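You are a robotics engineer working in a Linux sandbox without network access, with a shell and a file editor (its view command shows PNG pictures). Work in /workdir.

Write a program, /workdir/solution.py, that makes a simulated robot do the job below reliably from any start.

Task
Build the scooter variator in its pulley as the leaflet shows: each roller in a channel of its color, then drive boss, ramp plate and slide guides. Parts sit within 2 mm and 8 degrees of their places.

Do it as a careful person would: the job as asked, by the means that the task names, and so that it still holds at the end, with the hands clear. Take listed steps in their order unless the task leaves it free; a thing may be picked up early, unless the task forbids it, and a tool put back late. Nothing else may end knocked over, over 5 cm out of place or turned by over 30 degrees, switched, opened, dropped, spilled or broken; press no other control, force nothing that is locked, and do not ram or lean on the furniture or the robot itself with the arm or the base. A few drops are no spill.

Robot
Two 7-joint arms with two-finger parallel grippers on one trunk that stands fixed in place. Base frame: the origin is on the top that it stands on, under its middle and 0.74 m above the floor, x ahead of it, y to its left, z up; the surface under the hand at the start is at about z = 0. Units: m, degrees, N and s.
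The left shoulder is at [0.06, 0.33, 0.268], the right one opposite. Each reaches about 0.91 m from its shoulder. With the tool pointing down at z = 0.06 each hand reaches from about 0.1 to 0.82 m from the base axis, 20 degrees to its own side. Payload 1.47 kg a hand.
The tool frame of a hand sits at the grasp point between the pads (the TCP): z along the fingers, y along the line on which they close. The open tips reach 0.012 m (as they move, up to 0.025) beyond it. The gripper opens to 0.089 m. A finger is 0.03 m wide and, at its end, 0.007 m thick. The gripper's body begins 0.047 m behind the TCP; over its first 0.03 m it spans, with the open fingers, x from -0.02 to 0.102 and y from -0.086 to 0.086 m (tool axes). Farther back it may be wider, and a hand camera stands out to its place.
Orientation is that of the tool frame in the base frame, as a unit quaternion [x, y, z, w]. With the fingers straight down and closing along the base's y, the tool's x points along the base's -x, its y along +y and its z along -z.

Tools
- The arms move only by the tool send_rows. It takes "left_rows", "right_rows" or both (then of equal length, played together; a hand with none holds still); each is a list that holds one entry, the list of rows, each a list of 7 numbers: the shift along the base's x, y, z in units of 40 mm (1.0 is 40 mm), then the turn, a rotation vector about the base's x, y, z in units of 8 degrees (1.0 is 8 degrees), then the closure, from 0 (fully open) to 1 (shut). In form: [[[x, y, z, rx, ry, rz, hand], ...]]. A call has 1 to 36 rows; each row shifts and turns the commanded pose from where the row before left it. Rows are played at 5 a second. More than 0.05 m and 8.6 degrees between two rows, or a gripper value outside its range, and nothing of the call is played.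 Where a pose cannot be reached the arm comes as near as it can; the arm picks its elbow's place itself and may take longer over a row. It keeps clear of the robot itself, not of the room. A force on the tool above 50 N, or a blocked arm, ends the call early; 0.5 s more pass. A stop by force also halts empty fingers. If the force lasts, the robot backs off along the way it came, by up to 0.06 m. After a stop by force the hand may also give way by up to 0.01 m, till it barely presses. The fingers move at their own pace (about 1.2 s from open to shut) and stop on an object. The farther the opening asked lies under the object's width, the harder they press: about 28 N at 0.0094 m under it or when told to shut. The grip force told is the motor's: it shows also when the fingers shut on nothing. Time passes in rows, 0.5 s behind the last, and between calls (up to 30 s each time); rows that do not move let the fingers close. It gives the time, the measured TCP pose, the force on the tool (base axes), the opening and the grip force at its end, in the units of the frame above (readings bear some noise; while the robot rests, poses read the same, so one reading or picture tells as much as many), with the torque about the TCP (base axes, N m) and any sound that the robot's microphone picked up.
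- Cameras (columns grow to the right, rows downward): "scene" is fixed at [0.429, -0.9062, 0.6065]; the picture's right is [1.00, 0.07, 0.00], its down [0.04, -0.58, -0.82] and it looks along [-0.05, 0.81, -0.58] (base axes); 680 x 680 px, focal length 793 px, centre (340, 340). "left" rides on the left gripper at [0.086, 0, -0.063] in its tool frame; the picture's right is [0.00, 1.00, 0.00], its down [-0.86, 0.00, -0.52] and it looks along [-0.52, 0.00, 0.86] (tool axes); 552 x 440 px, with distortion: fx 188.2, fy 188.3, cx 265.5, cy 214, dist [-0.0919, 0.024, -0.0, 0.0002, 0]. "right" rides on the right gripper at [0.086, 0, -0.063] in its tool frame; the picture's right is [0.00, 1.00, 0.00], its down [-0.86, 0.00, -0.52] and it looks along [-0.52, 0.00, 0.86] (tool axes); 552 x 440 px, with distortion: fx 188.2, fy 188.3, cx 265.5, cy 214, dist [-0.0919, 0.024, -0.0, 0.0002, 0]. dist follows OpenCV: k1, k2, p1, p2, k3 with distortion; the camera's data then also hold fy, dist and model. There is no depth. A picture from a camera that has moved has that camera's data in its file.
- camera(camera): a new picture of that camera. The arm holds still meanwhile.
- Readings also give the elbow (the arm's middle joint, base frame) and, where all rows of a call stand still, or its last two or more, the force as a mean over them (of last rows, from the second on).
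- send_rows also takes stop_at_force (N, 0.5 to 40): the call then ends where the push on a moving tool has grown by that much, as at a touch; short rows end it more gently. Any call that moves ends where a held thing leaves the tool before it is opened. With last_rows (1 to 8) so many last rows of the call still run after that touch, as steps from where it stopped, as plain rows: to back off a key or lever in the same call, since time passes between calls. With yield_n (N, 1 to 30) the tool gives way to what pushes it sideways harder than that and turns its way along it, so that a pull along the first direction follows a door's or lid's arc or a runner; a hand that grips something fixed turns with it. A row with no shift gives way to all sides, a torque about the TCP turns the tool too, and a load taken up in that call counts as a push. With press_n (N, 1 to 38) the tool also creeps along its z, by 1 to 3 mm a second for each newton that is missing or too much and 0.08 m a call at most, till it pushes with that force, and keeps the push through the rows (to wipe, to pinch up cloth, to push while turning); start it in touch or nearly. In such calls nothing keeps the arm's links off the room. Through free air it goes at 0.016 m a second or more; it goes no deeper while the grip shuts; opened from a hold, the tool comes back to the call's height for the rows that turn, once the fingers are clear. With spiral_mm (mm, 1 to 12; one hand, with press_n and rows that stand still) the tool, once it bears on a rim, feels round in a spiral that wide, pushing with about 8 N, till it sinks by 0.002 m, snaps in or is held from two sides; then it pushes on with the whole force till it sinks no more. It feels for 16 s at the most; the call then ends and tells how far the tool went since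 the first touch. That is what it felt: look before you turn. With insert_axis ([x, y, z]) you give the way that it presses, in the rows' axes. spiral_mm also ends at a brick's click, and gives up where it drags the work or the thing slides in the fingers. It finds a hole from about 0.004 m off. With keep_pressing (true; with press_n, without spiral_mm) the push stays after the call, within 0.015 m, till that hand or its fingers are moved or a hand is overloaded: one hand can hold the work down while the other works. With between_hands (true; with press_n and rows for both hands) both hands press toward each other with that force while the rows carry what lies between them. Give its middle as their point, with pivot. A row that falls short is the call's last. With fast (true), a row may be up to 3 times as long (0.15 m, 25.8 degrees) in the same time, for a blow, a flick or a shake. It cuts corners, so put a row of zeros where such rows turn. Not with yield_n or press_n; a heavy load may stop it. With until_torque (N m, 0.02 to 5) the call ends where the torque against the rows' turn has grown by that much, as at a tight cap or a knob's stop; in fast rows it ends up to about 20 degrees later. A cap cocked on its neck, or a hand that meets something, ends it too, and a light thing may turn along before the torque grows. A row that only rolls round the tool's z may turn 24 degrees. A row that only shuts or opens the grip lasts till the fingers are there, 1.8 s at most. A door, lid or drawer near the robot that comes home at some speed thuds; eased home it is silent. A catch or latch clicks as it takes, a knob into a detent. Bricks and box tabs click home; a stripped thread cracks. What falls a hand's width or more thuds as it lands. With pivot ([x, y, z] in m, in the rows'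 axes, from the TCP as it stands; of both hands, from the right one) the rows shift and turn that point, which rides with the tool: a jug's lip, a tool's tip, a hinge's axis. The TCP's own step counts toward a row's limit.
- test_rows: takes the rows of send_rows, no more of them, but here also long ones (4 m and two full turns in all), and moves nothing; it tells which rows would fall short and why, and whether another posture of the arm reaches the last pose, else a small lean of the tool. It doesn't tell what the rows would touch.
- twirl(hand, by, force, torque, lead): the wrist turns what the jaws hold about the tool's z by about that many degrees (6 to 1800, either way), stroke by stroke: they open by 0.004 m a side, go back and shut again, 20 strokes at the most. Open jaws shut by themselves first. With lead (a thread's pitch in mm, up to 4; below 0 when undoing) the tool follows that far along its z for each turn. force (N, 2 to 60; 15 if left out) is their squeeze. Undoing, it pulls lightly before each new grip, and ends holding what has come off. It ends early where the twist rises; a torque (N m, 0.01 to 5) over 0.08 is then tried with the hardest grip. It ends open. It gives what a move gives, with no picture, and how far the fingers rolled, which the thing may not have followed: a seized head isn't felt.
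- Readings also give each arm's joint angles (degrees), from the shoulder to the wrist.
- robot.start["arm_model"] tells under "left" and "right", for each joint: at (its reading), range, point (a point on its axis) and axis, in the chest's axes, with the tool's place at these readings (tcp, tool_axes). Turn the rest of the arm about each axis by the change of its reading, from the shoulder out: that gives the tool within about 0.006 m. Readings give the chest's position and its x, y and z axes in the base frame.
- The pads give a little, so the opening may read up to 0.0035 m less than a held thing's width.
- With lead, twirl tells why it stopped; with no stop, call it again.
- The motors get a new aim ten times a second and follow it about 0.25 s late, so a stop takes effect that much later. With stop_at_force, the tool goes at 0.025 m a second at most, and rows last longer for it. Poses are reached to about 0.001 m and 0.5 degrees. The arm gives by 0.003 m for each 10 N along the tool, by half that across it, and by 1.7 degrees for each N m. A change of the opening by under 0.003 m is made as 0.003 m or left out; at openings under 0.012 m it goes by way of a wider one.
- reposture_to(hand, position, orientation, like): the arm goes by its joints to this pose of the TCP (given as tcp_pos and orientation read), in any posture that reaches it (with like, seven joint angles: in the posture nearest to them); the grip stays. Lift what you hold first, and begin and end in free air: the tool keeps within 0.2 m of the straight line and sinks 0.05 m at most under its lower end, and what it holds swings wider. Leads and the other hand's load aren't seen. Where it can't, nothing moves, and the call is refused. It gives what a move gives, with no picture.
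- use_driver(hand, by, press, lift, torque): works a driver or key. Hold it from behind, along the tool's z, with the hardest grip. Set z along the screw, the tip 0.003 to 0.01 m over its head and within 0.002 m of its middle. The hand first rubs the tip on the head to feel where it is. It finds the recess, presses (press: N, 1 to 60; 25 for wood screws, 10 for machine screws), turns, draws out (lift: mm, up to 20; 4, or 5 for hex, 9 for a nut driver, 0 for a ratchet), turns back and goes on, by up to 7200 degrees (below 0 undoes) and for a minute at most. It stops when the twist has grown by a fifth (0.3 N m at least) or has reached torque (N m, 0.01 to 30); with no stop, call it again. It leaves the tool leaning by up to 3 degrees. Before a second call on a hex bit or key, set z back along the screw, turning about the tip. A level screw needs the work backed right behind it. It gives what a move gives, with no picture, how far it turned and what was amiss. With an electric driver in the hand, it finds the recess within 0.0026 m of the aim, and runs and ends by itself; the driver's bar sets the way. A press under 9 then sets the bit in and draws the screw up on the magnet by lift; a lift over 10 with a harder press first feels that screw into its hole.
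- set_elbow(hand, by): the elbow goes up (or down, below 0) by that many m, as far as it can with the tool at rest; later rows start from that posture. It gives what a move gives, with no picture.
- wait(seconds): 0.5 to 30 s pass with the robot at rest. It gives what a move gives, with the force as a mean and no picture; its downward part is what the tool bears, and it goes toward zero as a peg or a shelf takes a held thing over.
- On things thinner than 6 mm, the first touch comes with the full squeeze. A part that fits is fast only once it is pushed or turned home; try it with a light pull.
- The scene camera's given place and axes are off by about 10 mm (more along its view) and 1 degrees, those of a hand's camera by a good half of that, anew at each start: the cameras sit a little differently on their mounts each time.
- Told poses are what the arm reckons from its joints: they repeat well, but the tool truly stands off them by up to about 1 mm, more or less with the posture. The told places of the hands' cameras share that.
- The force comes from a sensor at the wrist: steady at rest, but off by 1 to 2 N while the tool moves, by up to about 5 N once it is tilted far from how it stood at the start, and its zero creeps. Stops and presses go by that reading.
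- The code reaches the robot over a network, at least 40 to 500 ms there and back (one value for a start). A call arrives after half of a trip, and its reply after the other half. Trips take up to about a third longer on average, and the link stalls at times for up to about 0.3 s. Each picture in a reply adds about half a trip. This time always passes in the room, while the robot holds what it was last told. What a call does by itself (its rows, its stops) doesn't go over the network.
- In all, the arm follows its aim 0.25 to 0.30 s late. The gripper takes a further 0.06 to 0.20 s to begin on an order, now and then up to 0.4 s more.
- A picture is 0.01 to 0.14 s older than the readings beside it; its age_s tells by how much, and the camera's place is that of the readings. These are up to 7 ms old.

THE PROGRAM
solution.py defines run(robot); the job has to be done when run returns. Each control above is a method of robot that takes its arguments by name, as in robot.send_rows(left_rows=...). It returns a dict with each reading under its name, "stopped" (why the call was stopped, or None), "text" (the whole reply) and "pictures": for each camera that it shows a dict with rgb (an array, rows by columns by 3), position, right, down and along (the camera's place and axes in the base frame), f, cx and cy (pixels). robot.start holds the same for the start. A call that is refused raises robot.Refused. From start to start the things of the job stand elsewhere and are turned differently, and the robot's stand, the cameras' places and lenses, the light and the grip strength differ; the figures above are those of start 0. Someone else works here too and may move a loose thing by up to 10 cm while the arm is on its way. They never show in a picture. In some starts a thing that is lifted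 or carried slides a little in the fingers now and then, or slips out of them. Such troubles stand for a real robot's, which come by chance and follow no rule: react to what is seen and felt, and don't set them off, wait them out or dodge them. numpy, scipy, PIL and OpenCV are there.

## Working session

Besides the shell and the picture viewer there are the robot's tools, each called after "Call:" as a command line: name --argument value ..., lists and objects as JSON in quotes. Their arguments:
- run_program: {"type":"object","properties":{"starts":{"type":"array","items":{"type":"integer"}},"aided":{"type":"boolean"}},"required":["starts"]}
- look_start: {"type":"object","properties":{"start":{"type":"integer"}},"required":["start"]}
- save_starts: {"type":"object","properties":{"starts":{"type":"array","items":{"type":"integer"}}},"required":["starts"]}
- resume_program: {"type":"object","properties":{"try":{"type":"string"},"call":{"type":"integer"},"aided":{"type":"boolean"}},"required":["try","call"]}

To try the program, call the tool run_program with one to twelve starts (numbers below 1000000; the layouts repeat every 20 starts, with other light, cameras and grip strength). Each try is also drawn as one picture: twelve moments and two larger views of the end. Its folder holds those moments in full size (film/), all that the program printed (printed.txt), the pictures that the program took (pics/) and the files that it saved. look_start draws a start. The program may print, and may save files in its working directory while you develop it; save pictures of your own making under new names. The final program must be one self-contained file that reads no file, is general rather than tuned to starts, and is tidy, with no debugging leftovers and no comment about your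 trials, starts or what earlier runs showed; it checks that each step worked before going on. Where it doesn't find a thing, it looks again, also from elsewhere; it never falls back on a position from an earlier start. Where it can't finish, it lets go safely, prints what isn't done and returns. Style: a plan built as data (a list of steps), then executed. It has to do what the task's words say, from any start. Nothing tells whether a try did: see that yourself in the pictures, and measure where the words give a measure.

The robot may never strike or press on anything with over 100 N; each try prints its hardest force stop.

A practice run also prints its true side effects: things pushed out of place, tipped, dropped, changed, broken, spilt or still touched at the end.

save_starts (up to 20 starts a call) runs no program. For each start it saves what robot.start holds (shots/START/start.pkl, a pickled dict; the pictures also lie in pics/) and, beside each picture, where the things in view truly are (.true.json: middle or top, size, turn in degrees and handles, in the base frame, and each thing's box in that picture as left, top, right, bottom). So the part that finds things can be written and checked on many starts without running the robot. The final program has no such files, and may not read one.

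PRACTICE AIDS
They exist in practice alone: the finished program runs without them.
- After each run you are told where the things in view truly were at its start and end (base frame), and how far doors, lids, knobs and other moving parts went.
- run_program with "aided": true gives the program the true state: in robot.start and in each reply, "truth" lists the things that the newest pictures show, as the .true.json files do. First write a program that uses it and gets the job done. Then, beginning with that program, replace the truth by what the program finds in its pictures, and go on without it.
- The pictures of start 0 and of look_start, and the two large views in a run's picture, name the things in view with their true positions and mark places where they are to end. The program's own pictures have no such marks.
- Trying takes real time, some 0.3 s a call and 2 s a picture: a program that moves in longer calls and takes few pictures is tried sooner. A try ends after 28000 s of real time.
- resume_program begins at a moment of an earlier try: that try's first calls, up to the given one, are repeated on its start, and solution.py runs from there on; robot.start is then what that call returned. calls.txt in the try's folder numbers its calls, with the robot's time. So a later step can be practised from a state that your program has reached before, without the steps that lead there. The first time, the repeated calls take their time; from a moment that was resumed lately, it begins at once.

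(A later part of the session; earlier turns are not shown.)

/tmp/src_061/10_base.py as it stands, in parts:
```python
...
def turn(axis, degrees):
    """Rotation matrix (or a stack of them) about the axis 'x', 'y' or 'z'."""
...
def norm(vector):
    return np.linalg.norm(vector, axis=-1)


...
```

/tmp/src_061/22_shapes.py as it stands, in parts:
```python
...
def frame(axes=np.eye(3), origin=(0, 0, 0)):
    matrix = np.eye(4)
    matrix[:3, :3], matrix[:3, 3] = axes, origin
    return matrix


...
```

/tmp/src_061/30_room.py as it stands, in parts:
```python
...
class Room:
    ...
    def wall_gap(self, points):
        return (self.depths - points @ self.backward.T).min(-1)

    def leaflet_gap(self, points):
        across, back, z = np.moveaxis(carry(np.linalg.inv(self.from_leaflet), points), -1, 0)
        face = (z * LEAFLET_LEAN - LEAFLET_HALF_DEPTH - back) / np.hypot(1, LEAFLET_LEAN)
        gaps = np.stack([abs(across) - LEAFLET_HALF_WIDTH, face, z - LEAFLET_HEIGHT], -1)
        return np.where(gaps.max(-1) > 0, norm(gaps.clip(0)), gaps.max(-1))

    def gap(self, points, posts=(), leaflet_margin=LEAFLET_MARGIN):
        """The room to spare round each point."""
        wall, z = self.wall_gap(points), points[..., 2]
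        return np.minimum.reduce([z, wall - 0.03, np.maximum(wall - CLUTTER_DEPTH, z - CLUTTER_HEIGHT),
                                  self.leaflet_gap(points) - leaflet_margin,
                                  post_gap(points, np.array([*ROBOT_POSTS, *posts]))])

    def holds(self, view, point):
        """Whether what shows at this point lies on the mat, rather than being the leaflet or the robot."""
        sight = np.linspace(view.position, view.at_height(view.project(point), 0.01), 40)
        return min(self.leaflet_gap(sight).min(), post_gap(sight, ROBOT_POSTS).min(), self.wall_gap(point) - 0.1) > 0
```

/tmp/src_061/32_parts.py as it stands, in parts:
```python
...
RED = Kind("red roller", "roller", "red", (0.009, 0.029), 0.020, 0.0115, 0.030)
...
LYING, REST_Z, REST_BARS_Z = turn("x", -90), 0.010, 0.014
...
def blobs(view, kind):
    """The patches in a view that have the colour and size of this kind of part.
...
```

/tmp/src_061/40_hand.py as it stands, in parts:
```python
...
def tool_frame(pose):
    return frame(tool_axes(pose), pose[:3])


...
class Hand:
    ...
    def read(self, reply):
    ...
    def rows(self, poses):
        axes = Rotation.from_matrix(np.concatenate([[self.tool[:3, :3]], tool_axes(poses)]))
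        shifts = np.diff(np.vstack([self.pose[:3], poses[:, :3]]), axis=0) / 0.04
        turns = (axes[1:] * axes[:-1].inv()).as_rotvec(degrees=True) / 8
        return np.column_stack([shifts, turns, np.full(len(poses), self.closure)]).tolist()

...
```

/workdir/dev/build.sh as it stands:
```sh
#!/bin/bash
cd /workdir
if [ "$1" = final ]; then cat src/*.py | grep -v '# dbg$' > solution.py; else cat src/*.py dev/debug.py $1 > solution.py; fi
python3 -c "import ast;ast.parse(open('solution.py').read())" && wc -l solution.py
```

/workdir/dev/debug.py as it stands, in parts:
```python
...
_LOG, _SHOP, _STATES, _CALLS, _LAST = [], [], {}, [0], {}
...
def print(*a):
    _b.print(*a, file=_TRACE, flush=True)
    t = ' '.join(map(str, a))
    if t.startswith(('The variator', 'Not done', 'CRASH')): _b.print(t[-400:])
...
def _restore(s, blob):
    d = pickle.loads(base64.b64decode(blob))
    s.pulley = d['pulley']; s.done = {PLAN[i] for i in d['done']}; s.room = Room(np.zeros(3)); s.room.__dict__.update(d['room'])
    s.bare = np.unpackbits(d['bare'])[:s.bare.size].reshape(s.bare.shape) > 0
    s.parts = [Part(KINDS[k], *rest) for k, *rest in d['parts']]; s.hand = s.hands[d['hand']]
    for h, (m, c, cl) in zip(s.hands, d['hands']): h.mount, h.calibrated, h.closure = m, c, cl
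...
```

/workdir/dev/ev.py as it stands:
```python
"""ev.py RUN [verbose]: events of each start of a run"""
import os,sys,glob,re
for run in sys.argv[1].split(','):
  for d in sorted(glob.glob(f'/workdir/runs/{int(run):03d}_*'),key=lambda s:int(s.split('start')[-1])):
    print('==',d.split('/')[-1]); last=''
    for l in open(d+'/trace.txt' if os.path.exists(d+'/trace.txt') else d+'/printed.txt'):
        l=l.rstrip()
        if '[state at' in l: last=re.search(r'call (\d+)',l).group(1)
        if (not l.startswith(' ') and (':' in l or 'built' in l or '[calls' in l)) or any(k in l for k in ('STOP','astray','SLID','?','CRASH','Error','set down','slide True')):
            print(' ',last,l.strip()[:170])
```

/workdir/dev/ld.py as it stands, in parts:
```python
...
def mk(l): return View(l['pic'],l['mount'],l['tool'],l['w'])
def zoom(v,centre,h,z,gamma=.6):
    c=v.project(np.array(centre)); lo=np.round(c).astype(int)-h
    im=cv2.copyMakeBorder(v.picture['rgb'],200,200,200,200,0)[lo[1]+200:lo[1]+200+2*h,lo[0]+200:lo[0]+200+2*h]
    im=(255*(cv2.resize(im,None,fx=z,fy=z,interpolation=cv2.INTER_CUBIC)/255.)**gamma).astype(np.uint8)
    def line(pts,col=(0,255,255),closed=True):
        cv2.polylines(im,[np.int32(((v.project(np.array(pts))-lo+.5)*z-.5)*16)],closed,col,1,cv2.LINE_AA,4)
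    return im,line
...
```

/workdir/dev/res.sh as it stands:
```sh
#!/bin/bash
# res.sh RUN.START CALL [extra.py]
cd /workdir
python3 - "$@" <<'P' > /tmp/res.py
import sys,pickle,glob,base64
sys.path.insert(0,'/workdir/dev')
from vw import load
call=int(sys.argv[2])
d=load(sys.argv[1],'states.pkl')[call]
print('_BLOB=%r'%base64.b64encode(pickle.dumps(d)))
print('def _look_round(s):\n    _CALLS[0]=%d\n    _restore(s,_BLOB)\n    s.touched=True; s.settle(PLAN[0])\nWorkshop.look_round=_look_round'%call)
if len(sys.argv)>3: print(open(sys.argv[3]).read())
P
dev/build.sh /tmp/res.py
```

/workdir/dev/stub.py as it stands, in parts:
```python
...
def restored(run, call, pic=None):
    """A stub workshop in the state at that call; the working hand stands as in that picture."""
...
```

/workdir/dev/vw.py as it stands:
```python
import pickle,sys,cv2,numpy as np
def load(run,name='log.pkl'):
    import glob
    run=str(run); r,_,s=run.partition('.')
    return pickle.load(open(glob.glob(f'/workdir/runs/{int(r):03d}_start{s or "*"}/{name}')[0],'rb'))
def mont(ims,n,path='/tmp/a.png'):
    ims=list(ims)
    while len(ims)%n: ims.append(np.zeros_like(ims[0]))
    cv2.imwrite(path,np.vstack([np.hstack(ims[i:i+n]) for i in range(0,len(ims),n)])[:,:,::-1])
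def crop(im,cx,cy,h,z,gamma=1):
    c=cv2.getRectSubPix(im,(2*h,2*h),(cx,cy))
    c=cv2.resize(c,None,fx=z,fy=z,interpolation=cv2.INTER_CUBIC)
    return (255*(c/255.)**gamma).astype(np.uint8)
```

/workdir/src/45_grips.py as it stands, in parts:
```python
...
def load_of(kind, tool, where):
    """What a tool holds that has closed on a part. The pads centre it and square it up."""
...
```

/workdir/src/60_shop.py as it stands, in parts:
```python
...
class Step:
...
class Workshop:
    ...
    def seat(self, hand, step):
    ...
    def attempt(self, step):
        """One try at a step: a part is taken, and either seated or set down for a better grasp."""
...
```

```bash
cd /workdir && python3 dev/ev.py 63 | cut -c1-150 | grep -v "set down" | head -200
```

```text
== 063_start140
  4 TEST DROP? red roller at 0 degrees [  0.283  -0.088   0.107 -37.088   0.29 ]
  4 red roller at 0 degrees: test drop
  118 TEST DROP? red roller at 120 degrees [  0.222  -0.047   0.108 -93.241   0.079]
  118 red roller at 120 degrees: test drop
  181 TEST DROP? red roller at 240 degrees [   0.28    -0.1      0.112 -122.102    0.055]
  181 red roller at 240 degrees: test drop
  319 [call 341 STOP] stopped in row 16 (right hand): the held thing left the tool; the commanded pose is now the measured one
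  319 yellow roller at 60 degrees: the yellow roller slipped out of the fingers
  383 TEST DROP? yellow roller at 180 degrees [  0.336  -0.03    0.108 -28.962  -0.222]
  383 yellow roller at 180 degrees: test drop
  445 yellow roller at 300 degrees: the yellow roller is not where it was seen
  558 TEST DROP? ramp plate [  0.531  -0.259   0.108 100.227   0.03 ]
  558 ramp plate: test drop
  677 TEST DROP? slide guide at 150 degrees [  0.483  -0.375   0.104 152.233   0.139]
  677 slide guide at 150 degrees: test drop
  783 TEST DROP? slide guide at 270 degrees [ 0.294 -0.297  0.105 -4.7    0.458]
  783 slide guide at 270 degrees: test drop
  840 slide guide at 270 degrees: the slide guide cannot be grasped
  920 slide guide at 270 degrees: no slide guide is in reach
  1010 slide guide at 270 degrees: no slide guide is in reach
  1103 slide guide at 270 degrees: no slide guide is in reach
  1191 slide guide at 270 degrees: no slide guide is in reach
  1286 slide guide at 270 degrees: no slide guide is in reach
  1374 slide guide at 270 degrees: no slide guide is in reach
  1467 slide guide at 270 degrees: no slide guide is in reach
  1556 slide guide at 270 degrees: no slide guide is in reach
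  1650 slide guide at 270 degrees: no slide guide is in reach
  1740 slide guide at 270 degrees: no slide guide is in reach
  1740 Giving up: the slide guide at 270 degrees has failed 12 times
  1740 Not done: slide guide at 270 degrees
  1740 [calls 1836]
== 063_start141
  4 TEST DROP? red roller at 0 degrees [  0.307   0.254   0.107 -42.964  -0.107]
  4 red roller at 0 degrees: test drop
  102 TEST DROP? red roller at 120 degrees [  0.264   0.354   0.108 -71.195   0.093]
  102 red roller at 120 degrees: test drop
  320 TEST DROP? yellow roller at 300 degrees [   0.274    0.328    0.107 -117.896    0.157]
  320 yellow roller at 300 degrees: test drop
  349 yellow roller at 300 degrees: the yellow roller has moved
  622 The variator is built.
  622 [calls 678]
== 063_start142
  4 TEST DROP? red roller at 0 degrees [  0.292   0.352   0.108 -90.324  -0.   ]
  4 red roller at 0 degrees: test drop
  100 TEST DROP? red roller at 120 degrees [  0.271   0.419   0.109 -45.397 -21.856]
  100 red roller at 120 degrees: test drop
  131 [call 150 STOP] stopped in row 10 (left hand): the held thing left the tool; the commanded pose is now the measured one
  131 red roller at 120 degrees: the red roller slipped out of the fingers
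  184 TEST DROP? red roller at 240 degrees [  0.37    0.391   0.107 139.652  -0.04 ]
  184 red roller at 240 degrees: test drop
  307 TEST DROP? yellow roller at 60 degrees [ 0.257  0.376  0.107 98.76   0.087]
  307 yellow roller at 60 degrees: test drop
  375 TEST DROP? yellow roller at 180 degrees [   0.253    0.33     0.108 -152.218  -11.911]
  375 yellow roller at 180 degrees: test drop
  588 TEST DROP? slide guide at 150 degrees [ 0.225  0.179  0.103 71.195 -0.227]
  588 slide guide at 150 degrees: test drop
  628 [call 650 STOP] stopped in row 8 (left hand): the held thing left the tool; the commanded pose is now the measured one
  628 slide guide at 150 degrees: the slide guide slipped out of the fingers
  785 TEST DROP? slide guide at 270 degrees [  0.182   0.094   0.105 112.175   0.318]
  785 slide guide at 270 degrees: test drop
  785 astray slide guide [39.8 23.  51.7]
  843 The variator is built.
  843 [calls 896]
== 063_start143
  4 TEST DROP? red roller at 0 degrees [   0.323    0.314    0.108 -123.949   -0.155]
  4 red roller at 0 degrees: test drop
  131 TEST DROP? red roller at 240 degrees [   0.251    0.311    0.108 -130.702  -22.031]
  131 red roller at 240 degrees: test drop
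  165 red roller at 240 degrees: the red roller has moved
  245 TEST DROP? yellow roller at 60 degrees [   0.333    0.367    0.107 -142.188    0.143]
  245 yellow roller at 60 degrees: test drop
  342 TEST DROP? yellow roller at 300 degrees [   0.262    0.296    0.108 -100.75   -11.806]
  342 yellow roller at 300 degrees: test drop
  443 [call 462 STOP] stopped in row 5 (right hand): the held thing left the tool; the commanded pose is now the measured one
  443 drive boss: the drive boss slipped out of the fingers
  443 boss on pulley? [-3.3 -1.5 36.5] [-27.  -9.] 11
  545 TEST DROP? drive boss [   0.178   -0.094    0.134 -170.71     0.247]
  545 drive boss: test drop
  545 boss on pulley? [-0.2  3.6 36.5] [18. 12.] 10
  545 roller? [0.7 1.  0. ]
  638 [call 655 STOP] stopped in row 5 (right hand): the held thing left the tool; the commanded pose is now the measured one
  638 ramp plate: the ramp plate slipped out of the fingers
  785 The variator is built.
  785 [calls 855]
== 063_start144
  78 TEST DROP? red roller at 120 degrees [  0.213   0.356   0.11  104.798  36.018]
  78 red roller at 120 degrees: test drop
  185 TEST DROP? red roller at 240 degrees [  0.225   0.309   0.109 143.043 -12.272]
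  185 red roller at 240 degrees: test drop
  224 red roller at 240 degrees: the right hand was stopped on its way
  487 ramp plate: the ramp plate has moved
  548 TEST DROP? slide guide at 30 degrees [   0.247    0.071    0.104 -137.291   -0.125]
  548 slide guide at 30 degrees: test drop
  698 The variator is built.
  698 [calls 767]
== 063_start145
  4 TEST DROP? red roller at 0 degrees [ 0.279 -0.117  0.107 -8.946 -0.334]
  4 red roller at 0 degrees: test drop
  116 TEST DROP? red roller at 120 degrees [   0.225    0.084    0.107 -115.163   -0.097]
  116 red roller at 120 degrees: test drop
  207 TEST DROP? red roller at 240 degrees [  0.216   0.1     0.108 -96.      0.   ]
  207 red roller at 240 degrees: test drop
  366 TEST DROP? yellow roller at 300 degrees [ 0.217 -0.149  0.108 -2.75   0.349]
  366 yellow roller at 300 degrees: test drop
  396 yellow roller at 300 degrees: the yellow roller has moved
  455 yellow roller at 300 degrees: the yellow roller is not where it was seen
  506 roller? [0.71 0.83 0.  ]
  538 TEST DROP? drive boss [  0.296  -0.249   0.134 -32.772  -0.188]
  538 drive boss: test drop
  538 boss on pulley? [-63.9  51.4  55.6] [105.  66.] 60
  538 astray drive boss [-63.9  51.4  55.6]
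  584 drive boss: the fingers missed the drive boss
  584 boss on pulley? [-63.9  51.5  55.8] [105.  66.] 60
  584 astray drive boss [-63.9  51.5  55.8]
  622 drive boss: the fingers missed the drive boss
  622 boss on pulley? [-62.6  54.   55.6] [108.  57.] 67
  622 astray drive boss [-62.6  54.   55.6]
  660 drive boss: the fingers missed the drive boss
  660 boss on pulley? [-3.9 -0.8 38.4] [ -9. -12.] 15
  719 roller? [1.   0.66 0.  ]
  785 TEST DROP? slide guide at 30 degrees [  0.411  -0.221   0.104 106.008  -0.183]
  785 slide guide at 30 degrees: test drop
  940 TEST DROP? slide guide at 270 degrees [   0.544   -0.497    0.104 -145.559    0.328]
  940 slide guide at 270 degrees: test drop
  1040 The variator is built.
  1040 [calls 1097]
== 063_start146
  65 [call 88 STOP] stopped in row 25 (left hand): the held thing left the tool; the commanded pose is now the measured one
  65 red roller at 120 degrees: the red roller slipped out of the fingers
  98 [pic 20 seat_straight] held [0.  0.4 2.7] tilt 90 SLID
  128 TEST DROP? red roller at 240 degrees [ 0.219  0.354  0.109 58.885 36.243]
  128 red roller at 240 degrees: test drop
  166 red roller at 240 degrees: no red roller is in reach
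  266 red roller at 240 degrees: no red roller is in reach
  351 red roller at 240 degrees: no red roller is in reach
  440 red roller at 240 degrees: no red roller is in reach
  525 red roller at 240 degrees: no red roller is in reach
  616 red roller at 240 degrees: no red roller is in reach
  699 red roller at 240 degrees: no red roller is in reach
  788 red roller at 240 degrees: no red roller is in reach
  872 red roller at 240 degrees: no red roller is in reach
  963 red roller at 240 degrees: no red roller is in reach
  1047 red roller at 240 degrees: no red roller is in reach
  1047 Giving up: the red roller at 240 degrees has failed 12 times
  1047 Not done: red roller at 240 degrees, yellow roller at 60 degrees, yellow roller at 180 degrees, yellow roller at 300 degrees, drive boss, ramp 
  1047 [calls 1139]
== 063_start147
  127 TEST DROP? yellow roller at 60 degrees [   0.41     0.402    0.108 -130.354   -0.16 ]
  127 yellow roller at 60 degrees: test drop
  219 TEST DROP? yellow roller at 300 degrees [   0.407    0.4      0.112 -122.102    0.   ]
  219 yellow roller at 300 degrees: test drop
  316 TEST DROP? ramp plate [  0.297   0.086   0.108 153.066  -0.053]
  316 ramp plate: test drop
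  458 TEST DROP? slide guide at 30 degrees [  0.17   -0.052   0.103 177.938   0.002]
  458 slide guide at 30 degrees: test drop
  629 TEST DROP? slide guide at 270 degrees [   0.224    0.156    0.104 -177.823   -0.115]
  629 slide guide at 270 degrees: test drop
  723 The variator is built.
  723 [calls 776]
```

```bash
cd /workdir && grep -n "TEST DROP? slide guide at 270" -A45 runs/063_start140/trace.txt | cut -c1-170 | grep -v unreach; echo; grep -n "TEST DROP? red roller at 240" -A32 runs/063_start146/trace.txt | cut -c1-170| grep -v unreach; echo; grep -n "stopped on its way" -B14 runs/063_start144/trace.txt | cut -c1-250
```

```text
444:    TEST DROP? slide guide at 270 degrees [ 0.294 -0.297  0.105 -4.7    0.458]
445-slide guide at 270 degrees: test drop
446-    [pic 126 free_hand]
447-    [pic 127 review] plate r1.0 z55 tilt0 yaw1; guide r47.1 z56 tilt0 yaw0; guide r46.7 z56 tilt0 yaw1;
448-    pulley [-0.45  0.24  0.09  0.31] 58.0
449-    [pic 128 guide_sits]
450-    [pic 129 guide_sits]
451-    guide 30 [ 0.4 -0.1] [0.8]
452-    [pic 130 guide_sits]
453-    [pic 131 guide_sits]
454-    guide 150 [-0.5  0.9] [0.4]
455-slide guide at 270 degrees
456-    [state at call 840, cpu 205]
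457-    choices []
458-    [pic 132 search]
459-    [pic 133 search]
460-    [pic 134 search]
461-    [pic 135 search]
462-    [pic 136 search]
463-    [pic 137 search]
464-    [pic 138 search]
465-    [pic 139 search]
466-    [pic 140 search]
467-    [pic 141 search]
468-    [pic 142 search]
469-    [pic 143 search]
470-    choices [(-5.9, [0.3, -0.28], 'right', False), (-6.2, [0.3, -0.28], 'left', False)]
471-    [pic 144 examine]
472-    [pic 145 examine]
473-    hypotheses [(0, 0.162), (0, 0.167), (0, 0.164), (2, 0.122), (2, 0.121), (7, 0.175), (1, 0.202), (7, 0.189), (6, 0.178), (1, 0.174), (3, 0.156)]
474-    hovers [-3.4, -3.4, -3.6, -1.2, -1.6, -1.6, 0.4, -2.1, -1.1, 1.1, -2.0]
475-    tilted 4.5 0.12
476-    examined [ 298.5 -275.     8.5] 0.0 [ 298.3 -282.7    7.3] 176.1 up [0. 1. 0.] 0.122
477-    choices []
478-slide guide at 270 degrees: the slide guide cannot be grasped
479-slide guide at 270 degrees
480-    [state at call 920, cpu 211]
481-    choices []
482-    [pic 146 search]
483-    [pic 147 search]
484-    [pic 148 search]
485-    [pic 149 search]
486-    [pic 150 search]
487-    [pic 151 search]
488-    [pic 152 search]
489-    [pic 153 search]

77:    TEST DROP? red roller at 240 degrees [ 0.219  0.354  0.109 58.885 36.243]
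78-red roller at 240 degrees: test drop
79-    [pic 25 free_hand]
80-    [pic 26 review]
81-    pulley [-0.79 -0.56  0.02  0.29] 133.0
82-red roller at 240 degrees
83-    [state at call 166, cpu 32]
84-    choices []
85-    [pic 27 search]
86-    [pic 28 search]
87-    [pic 29 search]
88-    [pic 30 search]
89-    [pic 31 search]
90-    [pic 32 search]
91-    [pic 33 calibrate]
92-    [pic 34 calibrate]
93-    [pic 35 calibrate]
94-    [pic 36 calibrate]
95-    [pic 37 calibrate]
96-  calibrated right [ 0.205   0.1006 31.728   0.    ] [ 0.0024  0.0022 -0.0023 -0.456  -0.4325  0.5444] 93.8 5
97-    [pic 38 search]
98-    [pic 39 search]
99-    [pic 40 search]
100-    [pic 41 search]
101-    [pic 42 search]
102-    [pic 43 search]
103-    choices []
104-red roller at 240 degrees: no red roller is in reach
105-    [pic 44 review]
106-    pulley [-0.06  0.14 -0.03  0.08] 129.0
107-red roller at 240 degrees
108-    [state at call 266, cpu 36]
109-    choices []

102-    pulley [ 0.34  0.17  0.02 -0.06] 138.0
103-red roller at 240 degrees
104-    [state at call 224, cpu 39]
105-    choices [(2.0, [0.21, 0.32], 'right', True), (1.6, [0.21, 0.32], 'left', True), (-1.6, [0.21, 0.32], 'right', False)]
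106-    [pic 34 examine]
107-    [pic 35 examine]
108-    hypotheses [(0, 0.047), (0, 0.047), (0, 0.047), (2, 0.261), (1, 0.283), (2, 0.259), (2, 0.263), (2, 0.268), (2, 0.318), (2, 0.314), (2, 0.269)]
109-    hovers [-1.8, -1.7, -1.7, -3.9, 1.1, -3.8, -3.9, -9.8, -4.4, -5.2, -9.5]
110-    tilted 1.2 0.047
111-    examined [212.9 316.8  19. ] 0.6 [213.1 317.2  18.3] 139.1 up [ 0. -1.  0.] 0.047
112-    choices [(2.8, [0.21, 0.32], 'right', True), (2.1, [0.21, 0.32], 'left', True), (-0.7, [0.21, 0.32], 'right', False)]
113-    [pic 36 pick]
114-    again [0.  0.1 0.5] 0.017 grasp [-41.  12.] 0.015 0.022
115-    gripped 0.0152 [-0.3 -0.4  0.2] [-0.3  0.5  0.1]
116:red roller at 240 degrees: the right hand was stopped on its way
```

```bash
cd /workdir && cat src/24_pulley.py | sed -n 1,70p; cat src/50_checks.py
```

```text
# ---------------------------------------------------------------- the pulley

RIM_Z, HUB_Z, FIN_Z = 45.0 * MM, 46.0 * MM, 60.0 * MM
CHANNELS = {"red": (0, 120, 240), "yellow": (60, 180, 300)}
STAND = ((0.081, 0.014), (0.068, 0.027), (0.061, 0.066))     # radius and top of its tiers, with the pulley
FINS, GUIDE_RADIUS = (30, 150, 270), 46.0 * MM


@dataclass
class Edges:
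    """Points at which a warm colour ends, with the ways out of that colour and along its edge."""
    points: np.ndarray
    outward: np.ndarray
    along: np.ndarray

    @classmethod
    def repeated(cls, rows, angles):
        return cls(*(np.vstack([np.array(vectors, float) @ t.T for t in turn("z", angles)]) for vectors in zip(*rows)))

    def find(self, view, where, reach):
        """Where they show, near their expected places: (whether each does, pixels, normals)."""
        points = carry(where, self.points)
        pixels = view.project(points)
        along, outward = (view.project(carry(where, self.points + 1e-4 * way)) - pixels
                          for way in (self.along, self.outward))
        normals = along[:, ::-1] * [1, -1] / norm(along)[:, None].clip(1e-9)
        normals *= np.sign((normals * outward).sum(1))[:, None]
        offsets = span(reach + 0.75, 0.25)
        line = pixels[:, None] + normals[:, None] * offsets[:, None]
        warmth = view.colours[..., 0] - view.colours[..., 2]
        profile = map_coordinates(warmth, [line[..., 1], line[..., 0]], order=3, prefilter=False)
        fall, offsets = profile[:, :-4] - profile[:, 4:], offsets[2:-2]
        peak = fall[:, 1:-1].argmax(1) + 1
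        before, top, after = (fall[np.arange(len(peak)), peak + k] for k in (-1, 0, 1))
        found = offsets[peak] + 0.125 * (before - after) / np.minimum(before - 2 * top + after, -1e-9)
        shows = (top >= np.maximum(before, after)) & (top > 0.05) & (view.sample(view.clear, points) > 0)
        return shows, pixels + normals * found[:, None], normals


def mark_edges(inner, outer, half_width, count):
    """The edges of a colour mark that runs from one (radius, z) to another."""
    inner, outer = (np.array([r, 0, z]) * MM for r, z in (inner, outer))
    radial, across = (outer - inner) / norm(outer - inner), np.array([0, 1.0, 0])
    for side in (-1, 1):
        for t in np.linspace(0.25, 0.75, count):
            yield inner + t * (outer - inner) + side * half_width * MM * across, side * across, radial
        for t in (-0.55, 0, 0.55):
            yield (outer if side > 0 else inner) + t * half_width * MM * across, side * radial, across


def plate_edges():
    """The edges of the plate's flat top in and between its notches."""
    radial, across = np.eye(3)[:2]
    for side in (-1, 1):
        for r in np.linspace(41.5, 51, 7):
            yield np.array([r, side * NOTCH_HALF_WIDTH, 9]) * MM, -side * across, radial
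        for y in (1, 2.3, 3.6):
            yield np.array([NOTCH_END, side * y, 9]) * MM, radial, across
        for angle in side * np.array([8.5, 12.5]), 60 + side * np.array([2.5, 7.5]):
            yield from zip(polar(52.5, angle, 9) * MM, polar(1, angle), polar(1, angle + 90))


MARKS = Edges.repeated([*mark_edges((56.9, 45.0), (60.0, 45.0), 6.05, 2),
                        *mark_edges((36.3, 28.2), (54.2, 34.5), 5.9, 4)], range(0, 360, 60))
PLATE_EDGES = Edges.repeated(list(plate_edges()), (0, 120, 240))


def pulley_frame(spot):
    """spot is (x, y, yaw of a red channel, height offset)."""
    return frame(turn("z", spot[2]), [spot[0], spot[1], spot[3]])
# ---------------------------------------------------------------- checking the work
# seat is a frame on the pulley's axis, at the mat's height, with x towards the part's place.

PLATE_TOP, GUIDE_TOP = 0.054, 0.0637
SEATED_RADIUS = {"roller": 0.030, "guide": GUIDE_RADIUS}
# For a part on the pulley: the height at which it shows, its least width, the widest gap in its colour,
# and how far out it is looked for.
LUMPS = {"roller": (0.041, 0.0135, 0.006, 0.062), "plate": (0.056, 0.033, 0.0, 0.16),
         "guide": (0.060, 0.0125, 0.004, 0.056)}


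def share(view, material, points):
    """How much of these points, as far as they are seen, shows the material."""
    values = view.shows(material, points)
    return np.nansum(values) / max(np.isfinite(values).sum(), 1)


def covered(view, spot):
    return share(view, "gold", carry(pulley_frame(spot), ring(0.036, PLATE_TOP, 36))) > 0.6


def roller_sits(view, seat, kind):
    """Whether a roller lies at the foot of this channel, and between its walls."""
    angle, across = lattice(np.radians([-48, -25, 0, 25]), [-0.005, 0, 0.005]).T
    top = carry(seat, np.column_stack([0.030 + 0.01 * np.sin(angle), across, 0.036 + 0.01 * np.cos(angle)]))
    walls = carry(seat, lattice([0.026, 0.030, 0.034], [-0.0105, 0.0105], [0.040]))
    shares = [share(view, kind.material, points) for points in (top[:3], top[3:], walls)]
    if not (shares[0] < 0.2 or (shares[0] > 0.8 and shares[1] > 0.7 and shares[2] < 0.15)): print("    roller?", np.round(shares, 2))  # dbg
    return shares[0] > 0.3 and shares[1] > 0.58 and shares[2] < 0.3


def boss_sits(view, seat):
    """Whether the boss's bright end, with its dark hole, shows over the bore."""
    hole, end = (np.median(view.sample(view.colours[..., 1], carry(seat, ring(radius, 0.066, 16))))
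                 for radius in (0.003, 0.0078))
    if 0.8 < end / (3 * hole + 0.22) < 1.2: print("    boss?", hole, end)  # dbg
    return end > 3 * hole + 0.22


def plate_sits(view, spot):
    """Whether the plate's three notches lie round the fins."""
    plate, agreeing = fit_plate(view, pulley_frame(spot) @ frame(SEATS["plate"].turns[0], SEATS["plate"].origin))
    offsets = np.array(list(notch_offsets(spot, plate).values()))
    print("    plate sits", agreeing, (offsets * 1000).round(2).tolist())  # dbg
    return agreeing >= 35 and abs(offsets).max() < 0.002


def notch_taken(view, seat):
    """Whether something dark hides the plate beside this notch."""
    beside = lattice(GUIDE_RADIUS + span(0.004, 0.002), [-0.007, 0.007], [PLATE_TOP])
    return share(view, "dark", carry(seat, beside)) > 0.3


def guide_misses(view, seat):
    """How far a guide's top edges show from their places, where the plate is behind them."""
    rows = [((GUIDE_RADIUS + x, side * 0.0085, GUIDE_TOP), (0, -side, 0), (1, 0, 0))
            for side in (-1, 1) for x in (-0.005, -0.0035, -0.002)]
    edges = Edges.repeated(rows, [0])
    eye = carry(np.linalg.inv(seat), view.position)
    shows, pixels, _ = edges.find(view, seat, 5)
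    found = carry(np.linalg.inv(seat), view.at_height(pixels, seat[2, 3] + GUIDE_TOP))
    misses = np.where(shows, ((found - edges.points) * edges.outward).sum(1), 0.01)
    return np.median(misses[((eye - edges.points) * edges.outward).sum(1) > 0].reshape(-1, 3), axis=1)


def lumps(view, kind, spot):
    """The parts of this kind that show on the pulley, in their seats or not."""
    z, width, gap, radius = LUMPS[kind.shape]
    mask, cell = view.looks[kind.material] * view.clear, MM if kind is PLATE else MM / 2
    ticks = span(radius, cell)
    cells = carry(pulley_frame(spot), lattice(ticks, ticks, [z])).reshape(len(ticks), -1, 3)
    plan = np.uint8((view.sample(mask, cells) > 0.5) & (norm(cells[..., :2] - spot[:2]) < radius))
    plan = cv2.morphologyEx(plan, cv2.MORPH_CLOSE, np.ones((int(gap / cell) | 1,) * 2))
    cv2.drawContours(plan, cv2.findContours(plan, cv2.RETR_EXTERNAL, cv2.CHAIN_APPROX_NONE)[0], -1, 1, -1)
    disc = cv2.getStructuringElement(cv2.MORPH_ELLIPSE, (int(width / cell) | 1,) * 2)
    count, labels = cv2.connectedComponents(cv2.morphologyEx(plan, cv2.MORPH_OPEN, disc))
    for k in range(1, count):
        centre, nearest = cells[labels == k].mean(0), norm(cells[labels == k][:, :2] - spot[:2]).min()
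        if nearest < 0.05 if kind is PLATE else 0.018 < norm(centre[:2] - spot[:2]) < radius - 0.005:
            yield Part(kind, centre, 0.0, astray=True)


def hidden_colours(view, spot):
    """An image that is 1 where the mat, a mark or a roller should show and does not, and -1 where one shows."""
    roller = 0.9 * corners(SHAPES["roller"][:1]) @ LYING.T + [SEATED_RADIUS["roller"], 0, 0.036]
    patches = [roller[roller[:, 2] > 0.038], lattice([0.0575, 0.0595], [-0.0055, 0.0055], [RIM_Z]),
               lattice([0.044, 0.051], [-0.004, 0.004], [0.032])]
    due = np.uint8(view.without(stand_outline(spot, RIM_Z)).clear)
    shows = np.clip(view.looks["red"] + view.looks["gold"] + due * view.looks["ground"], 0, 1)
    for patch, axes in itertools.product(patches, turn("z", range(0, 360, 60))):
        cv2.fillConvexPoly(due, cv2.convexHull(np.int32(view.project(carry(pulley_frame(spot), patch @ axes.T)))), 1)
    return np.float32(view.clear * (due * (1 - shows) - shows))


def boss_on_pulley(views, spot):
    """The frame of a boss that stands or lies on the filled pulley, found by what it hides; else None."""
    hull = np.vstack([ring(radius, z, 12) for radius, z in ((0.0125, -0.025), (0.0145, 0.008), (0.0095, 0.025))])
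    images = [cv2.resize(hidden_colours(view, spot), None, fx=0.5, fy=0.5, interpolation=cv2.INTER_AREA)
              for view in views]

    def axes(poses):
        return turn("z", poses[..., 3]) @ turn("x", poses[..., 4])

    def within(image, pixels):
        return image[cv2.fillConvexPoly(np.zeros(image.shape, np.uint8), cv2.convexHull(pixels), 1) > 0].sum()

    def evidence(poses):
        points = (poses[:, None, :3] + hull @ np.swapaxes(axes(poses), -1, -2)).clip([-1, -1, RIM_Z])
        return sum(np.array([within(image, pixels) for pixels in np.int32(view.project(points) / 2)])
                   for view, image in zip(views, images))

    xs, ys = (middle + span(0.056, 0.008) for middle in spot[:2])
    poses = np.vstack([[*spot[:2], 0.041, 0, 0], lattice(xs, ys, [0.071], [0], [0, 180]),
                       lattice(xs, ys, [0.06], range(0, 360, 30), [35, 60, 85])])
    for step in (0.004, 0.002, 0.002, 0.001):
        nudges = step * lattice(*[(-1, 0, 1)] * 5) * [1, 1, 0.5, 3000, 3000]
        poses = np.vstack([pose + nudges for pose in poses[np.argsort(-evidence(poses))[:int(2000 * step)]]])
    scores = evidence(poses) / len(views)
    best = poses[scores.argmax()]
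    print("    boss on pulley?", (carry(np.linalg.inv(pulley_frame(spot)), best[:3]) * 1000).round(1), best[3:].round(), round(scores.max()))  # dbg
    return frame(axes(best), best[:3]) @ frame(origin=-0.025 * UP) if scores.max() > 25 and best[2] > 0.048 else None
```

```bash
cd /workdir && cat > /tmp/t3.py <<'E'
exec(open('/workdir/dev/stub.py').read())
L=load('63.140')
print([t for t in L[144]['truth'] if t['name']=='slide guide'])
ims=[zoom(mk(L[i]),[0.298,-0.276,0.009],45,5)[0] for i in (144,145)]
L2=load('63.146')
s=restored('63.146',266)
P=np.array([0.506,0.361,0.01])
print('wall gap',s.room.wall_gap(P),'leaflet',s.room.leaflet_gap(P),s.room.gap(P[None]), s.room.depths)
for p in s.parts: print(p.kind.name,p.position.round(3),round(p.doubt,2))
seen=[]
for i,l in enumerate(L2[:60]):
    v=mk(l)
    for b in blobs(v,RED):
        if norm(b.position[:2]-P[:2])<0.04: seen.append(i); print(i,l['tag'],b.position.round(3),round(b.doubt,2),s.room.holds(v,b.position))
ims.append(cv2.resize(L2[seen[0]]['pic']['rgb'],(564,450))[:,:450] if seen else ims[0])
mont(ims,3)
E
python3 /tmp/t3.py; python3 - <<'E'
exec(open('/workdir/dev/ld.py').read())
E=load('63.144','elbow.pkl')
for c,side,pose,e,m,j in E:
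    if 236<=c<=256: print(c,side,pose.round(3),e.round(2),j)
E
```

```text
[{'name': 'slide guide', 'centre': [0.343, -0.163, 0.056], 'size': [0.015, 0.017, 0.015], 'yaw': 107.0, 'tilt': 0, 'foot_top_z': [0.048, 0.063]}, {'name': 'slide guide', 'centre': [0.298, -0.276, 0.009], 'size': [0.015, 0.017, 0.015], 'yaw': 174.0, 'tilt': 90, 'foot_top_z': [0.0, 0.017]}, {'name': 'slide guide', 'centre': [0.325, -0.242, 0.056], 'size': [0.015, 0.017, 0.015], 'yaw': -132.0, 'tilt': 0, 'foot_top_z': [0.048, 0.063]}]
wall gap 0.18744211588709858 leaflet 0.1270177954737258 [0.01] [0.69781469 0.73268722 0.7688651  0.80319492 0.83532323 0.86516198 0.89262938]
yellow roller [0.226 0.297 0.02 ] 0.24
yellow roller [0.279 0.351 0.02 ] 0.16
yellow roller [0.284 0.249 0.02 ] 0.23
slide guide [0.344 0.101 0.007] 0.22
ramp plate [ 0.279 -0.159  0.009] 0.25
yellow roller [ 0.281 -0.152  0.02 ] 2.62
slide guide [ 0.316 -0.048  0.007] 0.27
drive boss [0.09  0.164 0.033] 0.18
slide guide [0.096 0.026 0.007] 0.21
red roller [0.501 0.358 0.02 ] 0.4
slide guide [0.098 0.174 0.007] 0.37
25 free_hand [0.493 0.357 0.02 ] 0.36 True
28 search [0.5   0.356 0.02 ] 0.53 True
30 search [0.499 0.358 0.02 ] 0.43 True
32 search [0.501 0.358 0.02 ] 0.4 True
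39 search [0.502 0.358 0.02 ] 0.53 True
41 search [0.495 0.354 0.02 ] 0.63 True
46 search [0.502 0.357 0.02 ] 0.53 True
48 search [0.495 0.353 0.02 ] 0.63 True
52 search [0.499 0.355 0.02 ] 0.53 True
54 search [0.499 0.357 0.02 ] 0.43 True
56 search [0.501 0.358 0.02 ] 0.4 True
59 search [0.5   0.356 0.02 ] 0.53 True
236 right [  0.221   0.311   0.099 -40.828  12.199] [ 0.22 -0.14  0.42] [ 41.8  50.9  44.8  80.3 -26.6  56.2 -52.2]
237 right [  0.221   0.311   0.099 -40.828  12.199] [ 0.22 -0.14  0.42] [ 41.8  50.8  44.8  80.3 -26.6  56.2 -52.1]
238 right [  0.22    0.311   0.07  -40.985  11.888] [ 0.23 -0.13  0.42] [ 42.6  52.8  43.1  81.5 -28.2  52.8 -51.5]
240 right [  0.221   0.311   0.065 -40.991  12.14 ] [ 0.23 -0.13  0.41] [ 42.6  53.6  43.1  81.2 -28.   52.6 -51.8]
241 right [  0.221   0.311   0.05  -40.84   12.239] [ 0.23 -0.12  0.4 ] [ 43.   54.8  42.3  81.3 -28.6  51.3 -51.8]
242 right [  0.22    0.311   0.046 -40.926  11.795] [ 0.23 -0.12  0.4 ] [ 43.4  55.2  42.   81.  -28.8  51.5 -51.6]
243 right [  0.22    0.311   0.046 -40.96   11.555] [ 0.23 -0.12  0.4 ] [ 43.5  54.9  41.8  81.3 -29.1  51.1 -51.3]
244 right [  0.22    0.311   0.103 -40.949  11.515] [ 0.22 -0.13  0.43] [ 42.5  50.2  44.2  80.  -26.4  56.9 -51.9]
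246 right [  0.22    0.311   0.104 -40.964  11.448] [ 0.22 -0.13  0.43] [ 42.5  50.1  44.2  80.  -26.3  57.  -51.9]
247 right [  0.22    0.311   0.104 -40.964  11.448] [ 0.22 -0.13  0.43] [ 42.5  50.1  44.2  80.  -26.3  57.  -51.9]
249 right [  0.22    0.31    0.104 -40.964  11.448] [ 0.22 -0.13  0.43] [ 42.5  50.1  44.2  80.  -26.3  57.  -51.9]
250 right [  0.221   0.311   0.046 -40.926  11.795] [ 0.23 -0.12  0.4 ] [ 43.8  55.1  41.5  80.7 -28.3  51.4 -51.9]
251 right [  0.221   0.311   0.046 -40.926  11.795] [ 0.23 -0.12  0.4 ] [ 43.8  55.1  41.5  80.7 -28.3  51.4 -51.9]
252 right [  0.22    0.311   0.098 -40.926  11.795] [ 0.22 -0.13  0.42] [ 42.8  50.6  43.7  79.8 -25.8  56.6 -52.4]
253 right [  0.22    0.311   0.098 -40.945  11.621] [ 0.22 -0.13  0.42] [ 42.9  50.4  43.5  80.1 -26.1  56.4 -52.1]
254 right [  0.22    0.311   0.104 -40.945  11.621] [ 0.22 -0.13  0.43] [ 42.8  50.   43.8  79.9 -25.9  56.9 -52.2]
255 right [  0.22    0.311   0.103 -40.945  11.621] [ 0.22 -0.13  0.43] [ 42.8  50.1  43.7  79.8 -25.9  56.9 -52.2]
```

View /tmp/a.png

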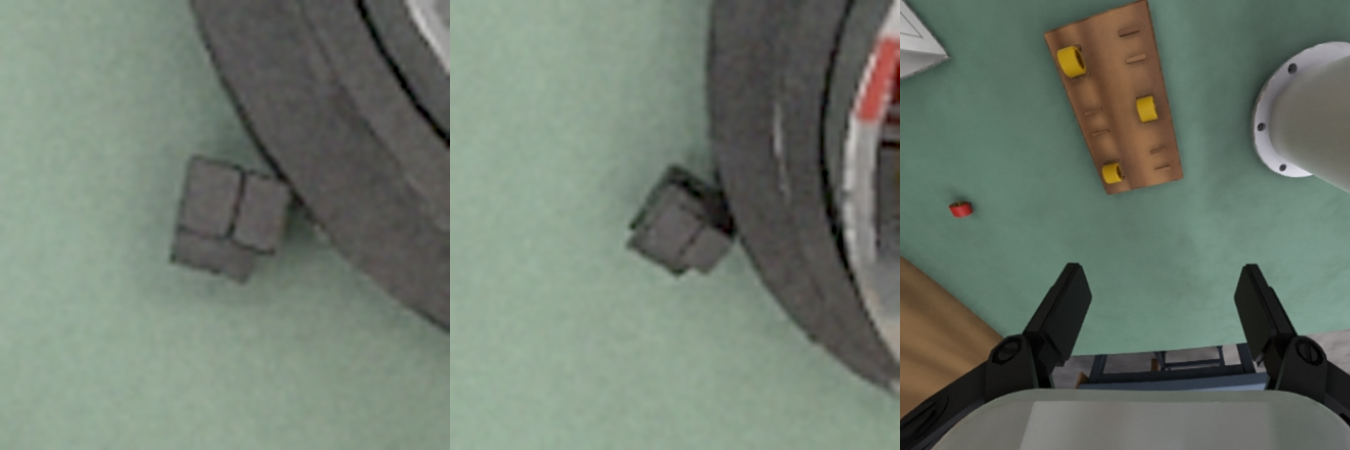

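```bash
cd /workdir && sed -n 242,252p runs/063_start144/calls.txt; cat > /tmp/x2.py <<'E'
_send = Hand.send
def _tsend(self, rows, **o):
    r = _send(self, rows, **o)
    t = _LAST['reply']['text']
    if self.load and len(rows) > 8 and _CALLS[0] < 260: print('TEXT', _CALLS[0], len(rows), np.round(rows[:3], 2).tolist(), t[:700])
    return r
Hand.send = _tsend
_e = execute
def execute(s, plan):
    try: s.attempt(Step(RED, 240))
    except Failed as f: print(f)
E
dev/res.sh 63.144 224 /tmp/x2.py
```

```text
242 376.6 s send_rows
243 378.1 s send_rows
244 378.2 s test_rows
245 379.1 s send_rows
246 379.9 s send_rows
247 380.5 s test_rows
248 381.4 s send_rows
249 386.4 s send_rows
250 387.4 s send_rows
251 389.3 s send_rows
252 391.2 s send_rows
2147 solution.py
```

Call:
resume_program --try "063_start144" --call 224 --aided true

```text
start 144: the program ran to its end; ended at 400 s after 35 calls; force stops 0; side effects: none; picture: runs/064_start144/film.png
truly, at the start (base frame, m): red roller middle [0.196, 0.397, 0.02], turned -73.0 degrees; yellow roller middle [0.211, 0.348, 0.02], turned -73.0 degrees; red roller middle [0.227, 0.298, 0.02], turned -73.0 degrees; yellow roller middle [0.247, 0.414, 0.02], turned -73.0 degrees; red roller middle [0.263, 0.364, 0.02], turned -73.0 degrees; yellow roller middle [0.278, 0.314, 0.02], turned -73.0 degrees; drive boss middle [0.215, -0.177, 0.025], turned 13.0 degrees; ramp plate middle [0.128, -0.044, 0.01], turned 108.0 degrees; slide guide middle [0.422, 0.237, 0.008], turned -110.0 degrees; slide guide middle [0.152, 0.111, 0.008], turned -99.0 degrees; slide guide middle [0.233, -0.003, 0.008], turned 24.0 degrees; leaflet middle [0.583, 0.168, 0.133], turned -97.0 degrees; variator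 pulley middle [0.255, 0.15, 0.035], turned -90.0 degrees
truly, at the end (base frame, m): red roller middle [0.259, 0.121, 0.036], turned 98.0 degrees; yellow roller middle [0.211, 0.347, 0.02], turned -73.0 degrees; red roller middle [0.229, 0.161, 0.036], turned -22.0 degrees; yellow roller middle [0.247, 0.414, 0.02], turned -73.0 degrees; red roller middle [0.278, 0.168, 0.036], turned -142.0 degrees; yellow roller middle [0.278, 0.314, 0.02], turned -73.0 degrees; drive boss middle [0.215, -0.177, 0.025], turned 13.0 degrees; ramp plate middle [0.128, -0.044, 0.01], turned 108.0 degrees; slide guide middle [0.422, 0.237, 0.008], turned -110.0 degrees; slide guide middle [0.152, 0.111, 0.008], turned -99.0 degrees; slide guide middle [0.233, -0.003, 0.008], turned 24.0 degrees; variator pulley middle [0.255, 0.15, 0.035], turned -82.0 degrees; roller rest middle [0.237, 0.355, 0.007], turned -73.0 degrees; leaflet middle [0.583, 0.168, 0.133], turned -97.0 degrees
Not done: yellow roller at 60 degrees, yellow roller at 180 degrees, yellow roller at 300 degrees, drive boss, ramp plate, slide guide at 30 degrees, slide guide at 150 degrees, slide guide at 270 degrees
```

```bash
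cd /workdir && cut -c1-600 runs/064_start144/trace.txt | head -60
```

```text
    [pic 0 review]
    pulley [ 0.14  0.09 -0.   -0.14] 138.0
    [state at call 227, cpu 1]
    choices [(2.0, [0.21, 0.32], 'right', True), (1.6, [0.21, 0.32], 'left', True), (-1.6, [0.21, 0.32], 'right', False)]
    [pic 1 examine]
    [pic 2 examine]
    hypotheses [(0, 0.046), (0, 0.046), (0, 0.046), (1, 0.271), (2, 0.267), (2, 0.269), (2, 0.305), (2, 0.324), (2, 0.354), (2, 0.285), (2, 0.266)]
    hovers [-1.8, -1.8, -1.8, 1.3, -4.5, -4.5, -7.1, -5.7, -1.5, -8.4, -4.6]
    tilted 3.9 0.029
    examined [212.4 317.3  19.4] 0.7 [212.6 317.8  18.2] 144.9 up [ 0. -1.  0.] 0.046
    choices [(2.8, [0.21, 0.32], 'right', True), (1.8, [0.21, 0.32], 'left', True), (-1.0, [0.21, 0.32], 'right', False)]
    [pic 3 pick]
    again [ 0.1  0.1 -0.1] 0.015 grasp [-35.  12.] 0.015 0.029
    gripped 0.0152 [ 0.4 -0.1 -0.5] [ 0.3  0.4 -0.5]
TEXT 249 33 [[-0.0, 0.0, 0.05, -0.0, 0.0, 0.0, 1.0], [0.4, -0.05, 0.0, -0.03, -0.04, -0.33, 1.0], [0.4, -0.05, 0.0, -0.03, -0.04, -0.33, 1.0]] time: 387.7
left_tcp_pos: [-0.1395, 0.6762, 0.3604]
left_orientation: [0.793, 0.609, 0.001, -0.002]
left_wrist_force: [-0.2, 0.0, -0.3]
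left_mean force: [-0.22, 0.01, -0.35]
left_ft_torque: [0.01, -0.02, 0.0]
left_gripper_width: 0.0883
left_finger_force: 0.1
left_joint angles: [-112.3, -15.3, -6.5, 111.0, -1.6, 84.0, -43.5]
left_elbow: [0.0652, 0.3029, 0.5641]
right_tcp_pos: [0.2592, 0.1033, 0.1082]
right_orientation: [0.676, 0.737, 0.002, -0.001]
right_wrist_force: [0.5, 0.2, -0.9]
right_mean force: [0.28, 0.41, -0.82]
right_ft_torque: [-0.03, 0.06, 0.0]
right_gripper_width: 0.0152
right_finger_force: 28.1
right_joint angles: [30.7, 12.9, 35.5, 125.1, -10.6, 44.5, -22.0]
right_elbow: [0.137
    [pic 4 seat_straight] held [ 0.1 -0.5  0.2] tilt 91
    pulley [ 0.12 -0.17 -0.01  0.14] 121.0
    stopped 2.2 [-0.1  0.3 -0.4]
    down [ 0.8  0.6 -0.1 -0.   0.2] [-0.4  0.2 -0.7]
Not done: yellow roller at 60 degrees, yellow roller at 180 degrees, yellow roller at 300 degrees, drive boss, ramp plate, slide guide at 30 degrees, slide guide at 150 degrees, slide guide at 270 degrees
[calls 259]
```

```bash
cd /workdir && python3 - <<'P' > /tmp/res.py
import sys,pickle,base64
sys.path.insert(0,'/workdir/dev')
from vw import load
d=load('63.144','states.pkl')[224]
print('_BLOB=%r'%base64.b64encode(pickle.dumps(d)))
print('''
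def _look_round(s):
    _restore(s,_BLOB)
    h=s.hand=s.hands[1]; h.closure=1.0
    where=frame(turn("z",139.1)@LYING,[0.2131,0.3173,0.02])
    h.load=load_of(RED,tool_frame(np.array([0.22,0.311,0.046,-40.96,11.555])),where)
    s.parts=[p for p in s.parts if norm(p.position[:2]-[0.213,0.317])>0.012]
    try: s.seat(h,Step(RED,240))
    except Failed as f: print(f)
Workshop.look_round=_look_round
def execute(s,p): pass
_send = Hand.send
def _tsend(self, rows, **o):
    r = _send(self, rows, **o)
    t = _LAST['reply']['text']
    print('TEXT', _CALLS[0], len(rows), np.round(rows[:3], 2).tolist(), r, t[-400:] if _CALLS[0]<4 else '')
    return r
Hand.send = _tsend
''')
P
dev/build.sh /tmp/res.py
```

```text
2149 solution.py
```

Call:
resume_program --try "063_start144" --call 243 --aided true

```text
start 144: the program ran to its end; ended at 389 s after 7 calls; force stops 0; side effects: none; picture: runs/065_start144/film.png
truly, at the start (base frame, m): red roller middle [0.196, 0.397, 0.02], turned -73.0 degrees; yellow roller middle [0.211, 0.348, 0.02], turned -73.0 degrees; red roller middle [0.227, 0.298, 0.02], turned -73.0 degrees; yellow roller middle [0.247, 0.414, 0.02], turned -73.0 degrees; red roller middle [0.263, 0.364, 0.02], turned -73.0 degrees; yellow roller middle [0.278, 0.314, 0.02], turned -73.0 degrees; drive boss middle [0.215, -0.177, 0.025], turned 13.0 degrees; ramp plate middle [0.128, -0.044, 0.01], turned 108.0 degrees; slide guide middle [0.422, 0.237, 0.008], turned -110.0 degrees; slide guide middle [0.152, 0.111, 0.008], turned -99.0 degrees; slide guide middle [0.233, -0.003, 0.008], turned 24.0 degrees; leaflet middle [0.583, 0.168, 0.133], turned -97.0 degrees; variator pulley middle [0.255, 0.15, 0.035], turned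 -90.0 degrees
truly, at the end (base frame, m): red roller middle [0.212, 0.318, 0.02], turned -41.0 degrees; yellow roller middle [0.212, 0.347, 0.02], turned -73.0 degrees; red roller middle [0.228, 0.163, 0.036], turned -25.0 degrees; yellow roller middle [0.247, 0.414, 0.02], turned -73.0 degrees; red roller middle [0.278, 0.167, 0.036], turned -145.0 degrees; yellow roller middle [0.278, 0.315, 0.02], turned -73.0 degrees; drive boss middle [0.215, -0.177, 0.025], turned 13.0 degrees; ramp plate middle [0.128, -0.044, 0.01], turned 108.0 degrees; slide guide middle [0.422, 0.237, 0.008], turned -110.0 degrees; slide guide middle [0.152, 0.111, 0.008], turned -99.0 degrees; roller rest middle [0.237, 0.356, 0.007], turned -73.0 degrees; variator pulley middle [0.254, 0.15, 0.035], turned -85.0 degrees; leaflet middle [0.583, 0.168, 0.133], turned -97.0 degrees
Not done: red roller at 240 degrees, yellow roller at 60 degrees, yellow roller at 180 degrees, yellow roller at 300 degrees, drive boss, ramp plate, slide guide at 30 degrees, slide guide at 150 degrees, slide guide at 270 degrees
```

```bash
cd /workdir && cut -c1-600 runs/065_start144/trace.txt | head -60
```

```text
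TEXT 2 34 [[0.0, 0.0, 0.11, 0.02, -0.01, -0.0, 1.0], [0.41, -0.04, 0.0, -0.03, -0.04, -0.31, 1.0], [0.41, -0.04, 0.0, -0.03, -0.03, -0.31, 1.0]] None gles: [42.3, 50.3, 44.4, 79.9, -26.2, 56.9, -52.1]
right_elbow: [0.22, -0.1349, 0.4261]
right hand out of reach, approached as far as the arm can: row 1 (row 1: the arm would meet the other arm; short by 0.004 m and 0.0 degrees)
right joints allow a turn about the tool's z of: [250.0, -130.0]
chest position: [-0.0001, -0.0001, 0.2677]
chest axes: [[1.0, 0.0, 0.0], [0.0, 1.0, 0.0], [0.0, 0.0, 1.0]]
the right hand was stopped on its way
TEXT 3 35 [[0.0, 0.0, -0.07, 0.01, -0.01, -0.0, 1.0], [0.0, 0.0, -0.07, 0.0, 0.0, 0.0, 1.0], [0.0, 0.0, -0.07, 0.0, 0.0, 0.0, 1.0]] stopped in row 22 (right hand): the force on the tool changed by as much as was asked; the commanded pose now lies on the row's line, as far along as the tool got , 81.2, -28.5, 51.0, -51.7]
right_elbow: [0.2261, -0.1241, 0.4041]
right joints allow a turn about the tool's z of: [260.0, -10.0]
chest position: [-0.0001, -0.0001, 0.2677]
chest axes: [[1.0, 0.0, 0.0], [0.0, 1.0, 0.0], [0.0, 0.0, 1.0]]
stopped in row 22 (right hand): the force on the tool changed by as much as was asked; the commanded pose now lies on the row's line, as far along as the tool got
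TEXT 4 1 [[0.0, 0.0, 0.0, 0.0, 0.0, 0.0, 0.69]] None 
TEXT 5 6 [[0.0, 0.0, 0.26, 0.01, -0.01, -0.0, 0.69], [0.0, 0.0, 0.26, 0.0, 0.0, 0.0, 0.69], [0.0, 0.0, 0.26, 0.0, 0.0, 0.0, 0.69]] None 
TEXT 6 1 [[0.0, 0.0, 0.0, 0.0, 0.0, 0.0, 0.0]] None 
TEXT 7 5 [[0.0, 0.0, 0.23, -0.01, 0.01, 0.0, 0.0], [0.0, 0.0, 0.23, 0.0, 0.0, 0.0, 0.0], [0.0, 0.0, 0.23, 0.0, 0.0, 0.0, 0.0]] None 
Not done: red roller at 240 degrees, yellow roller at 60 degrees, yellow roller at 180 degrees, yellow roller at 300 degrees, drive boss, ramp plate, slide guide at 30 degrees, slide guide at 150 degrees, slide guide at 270 degrees
[calls 7]
```

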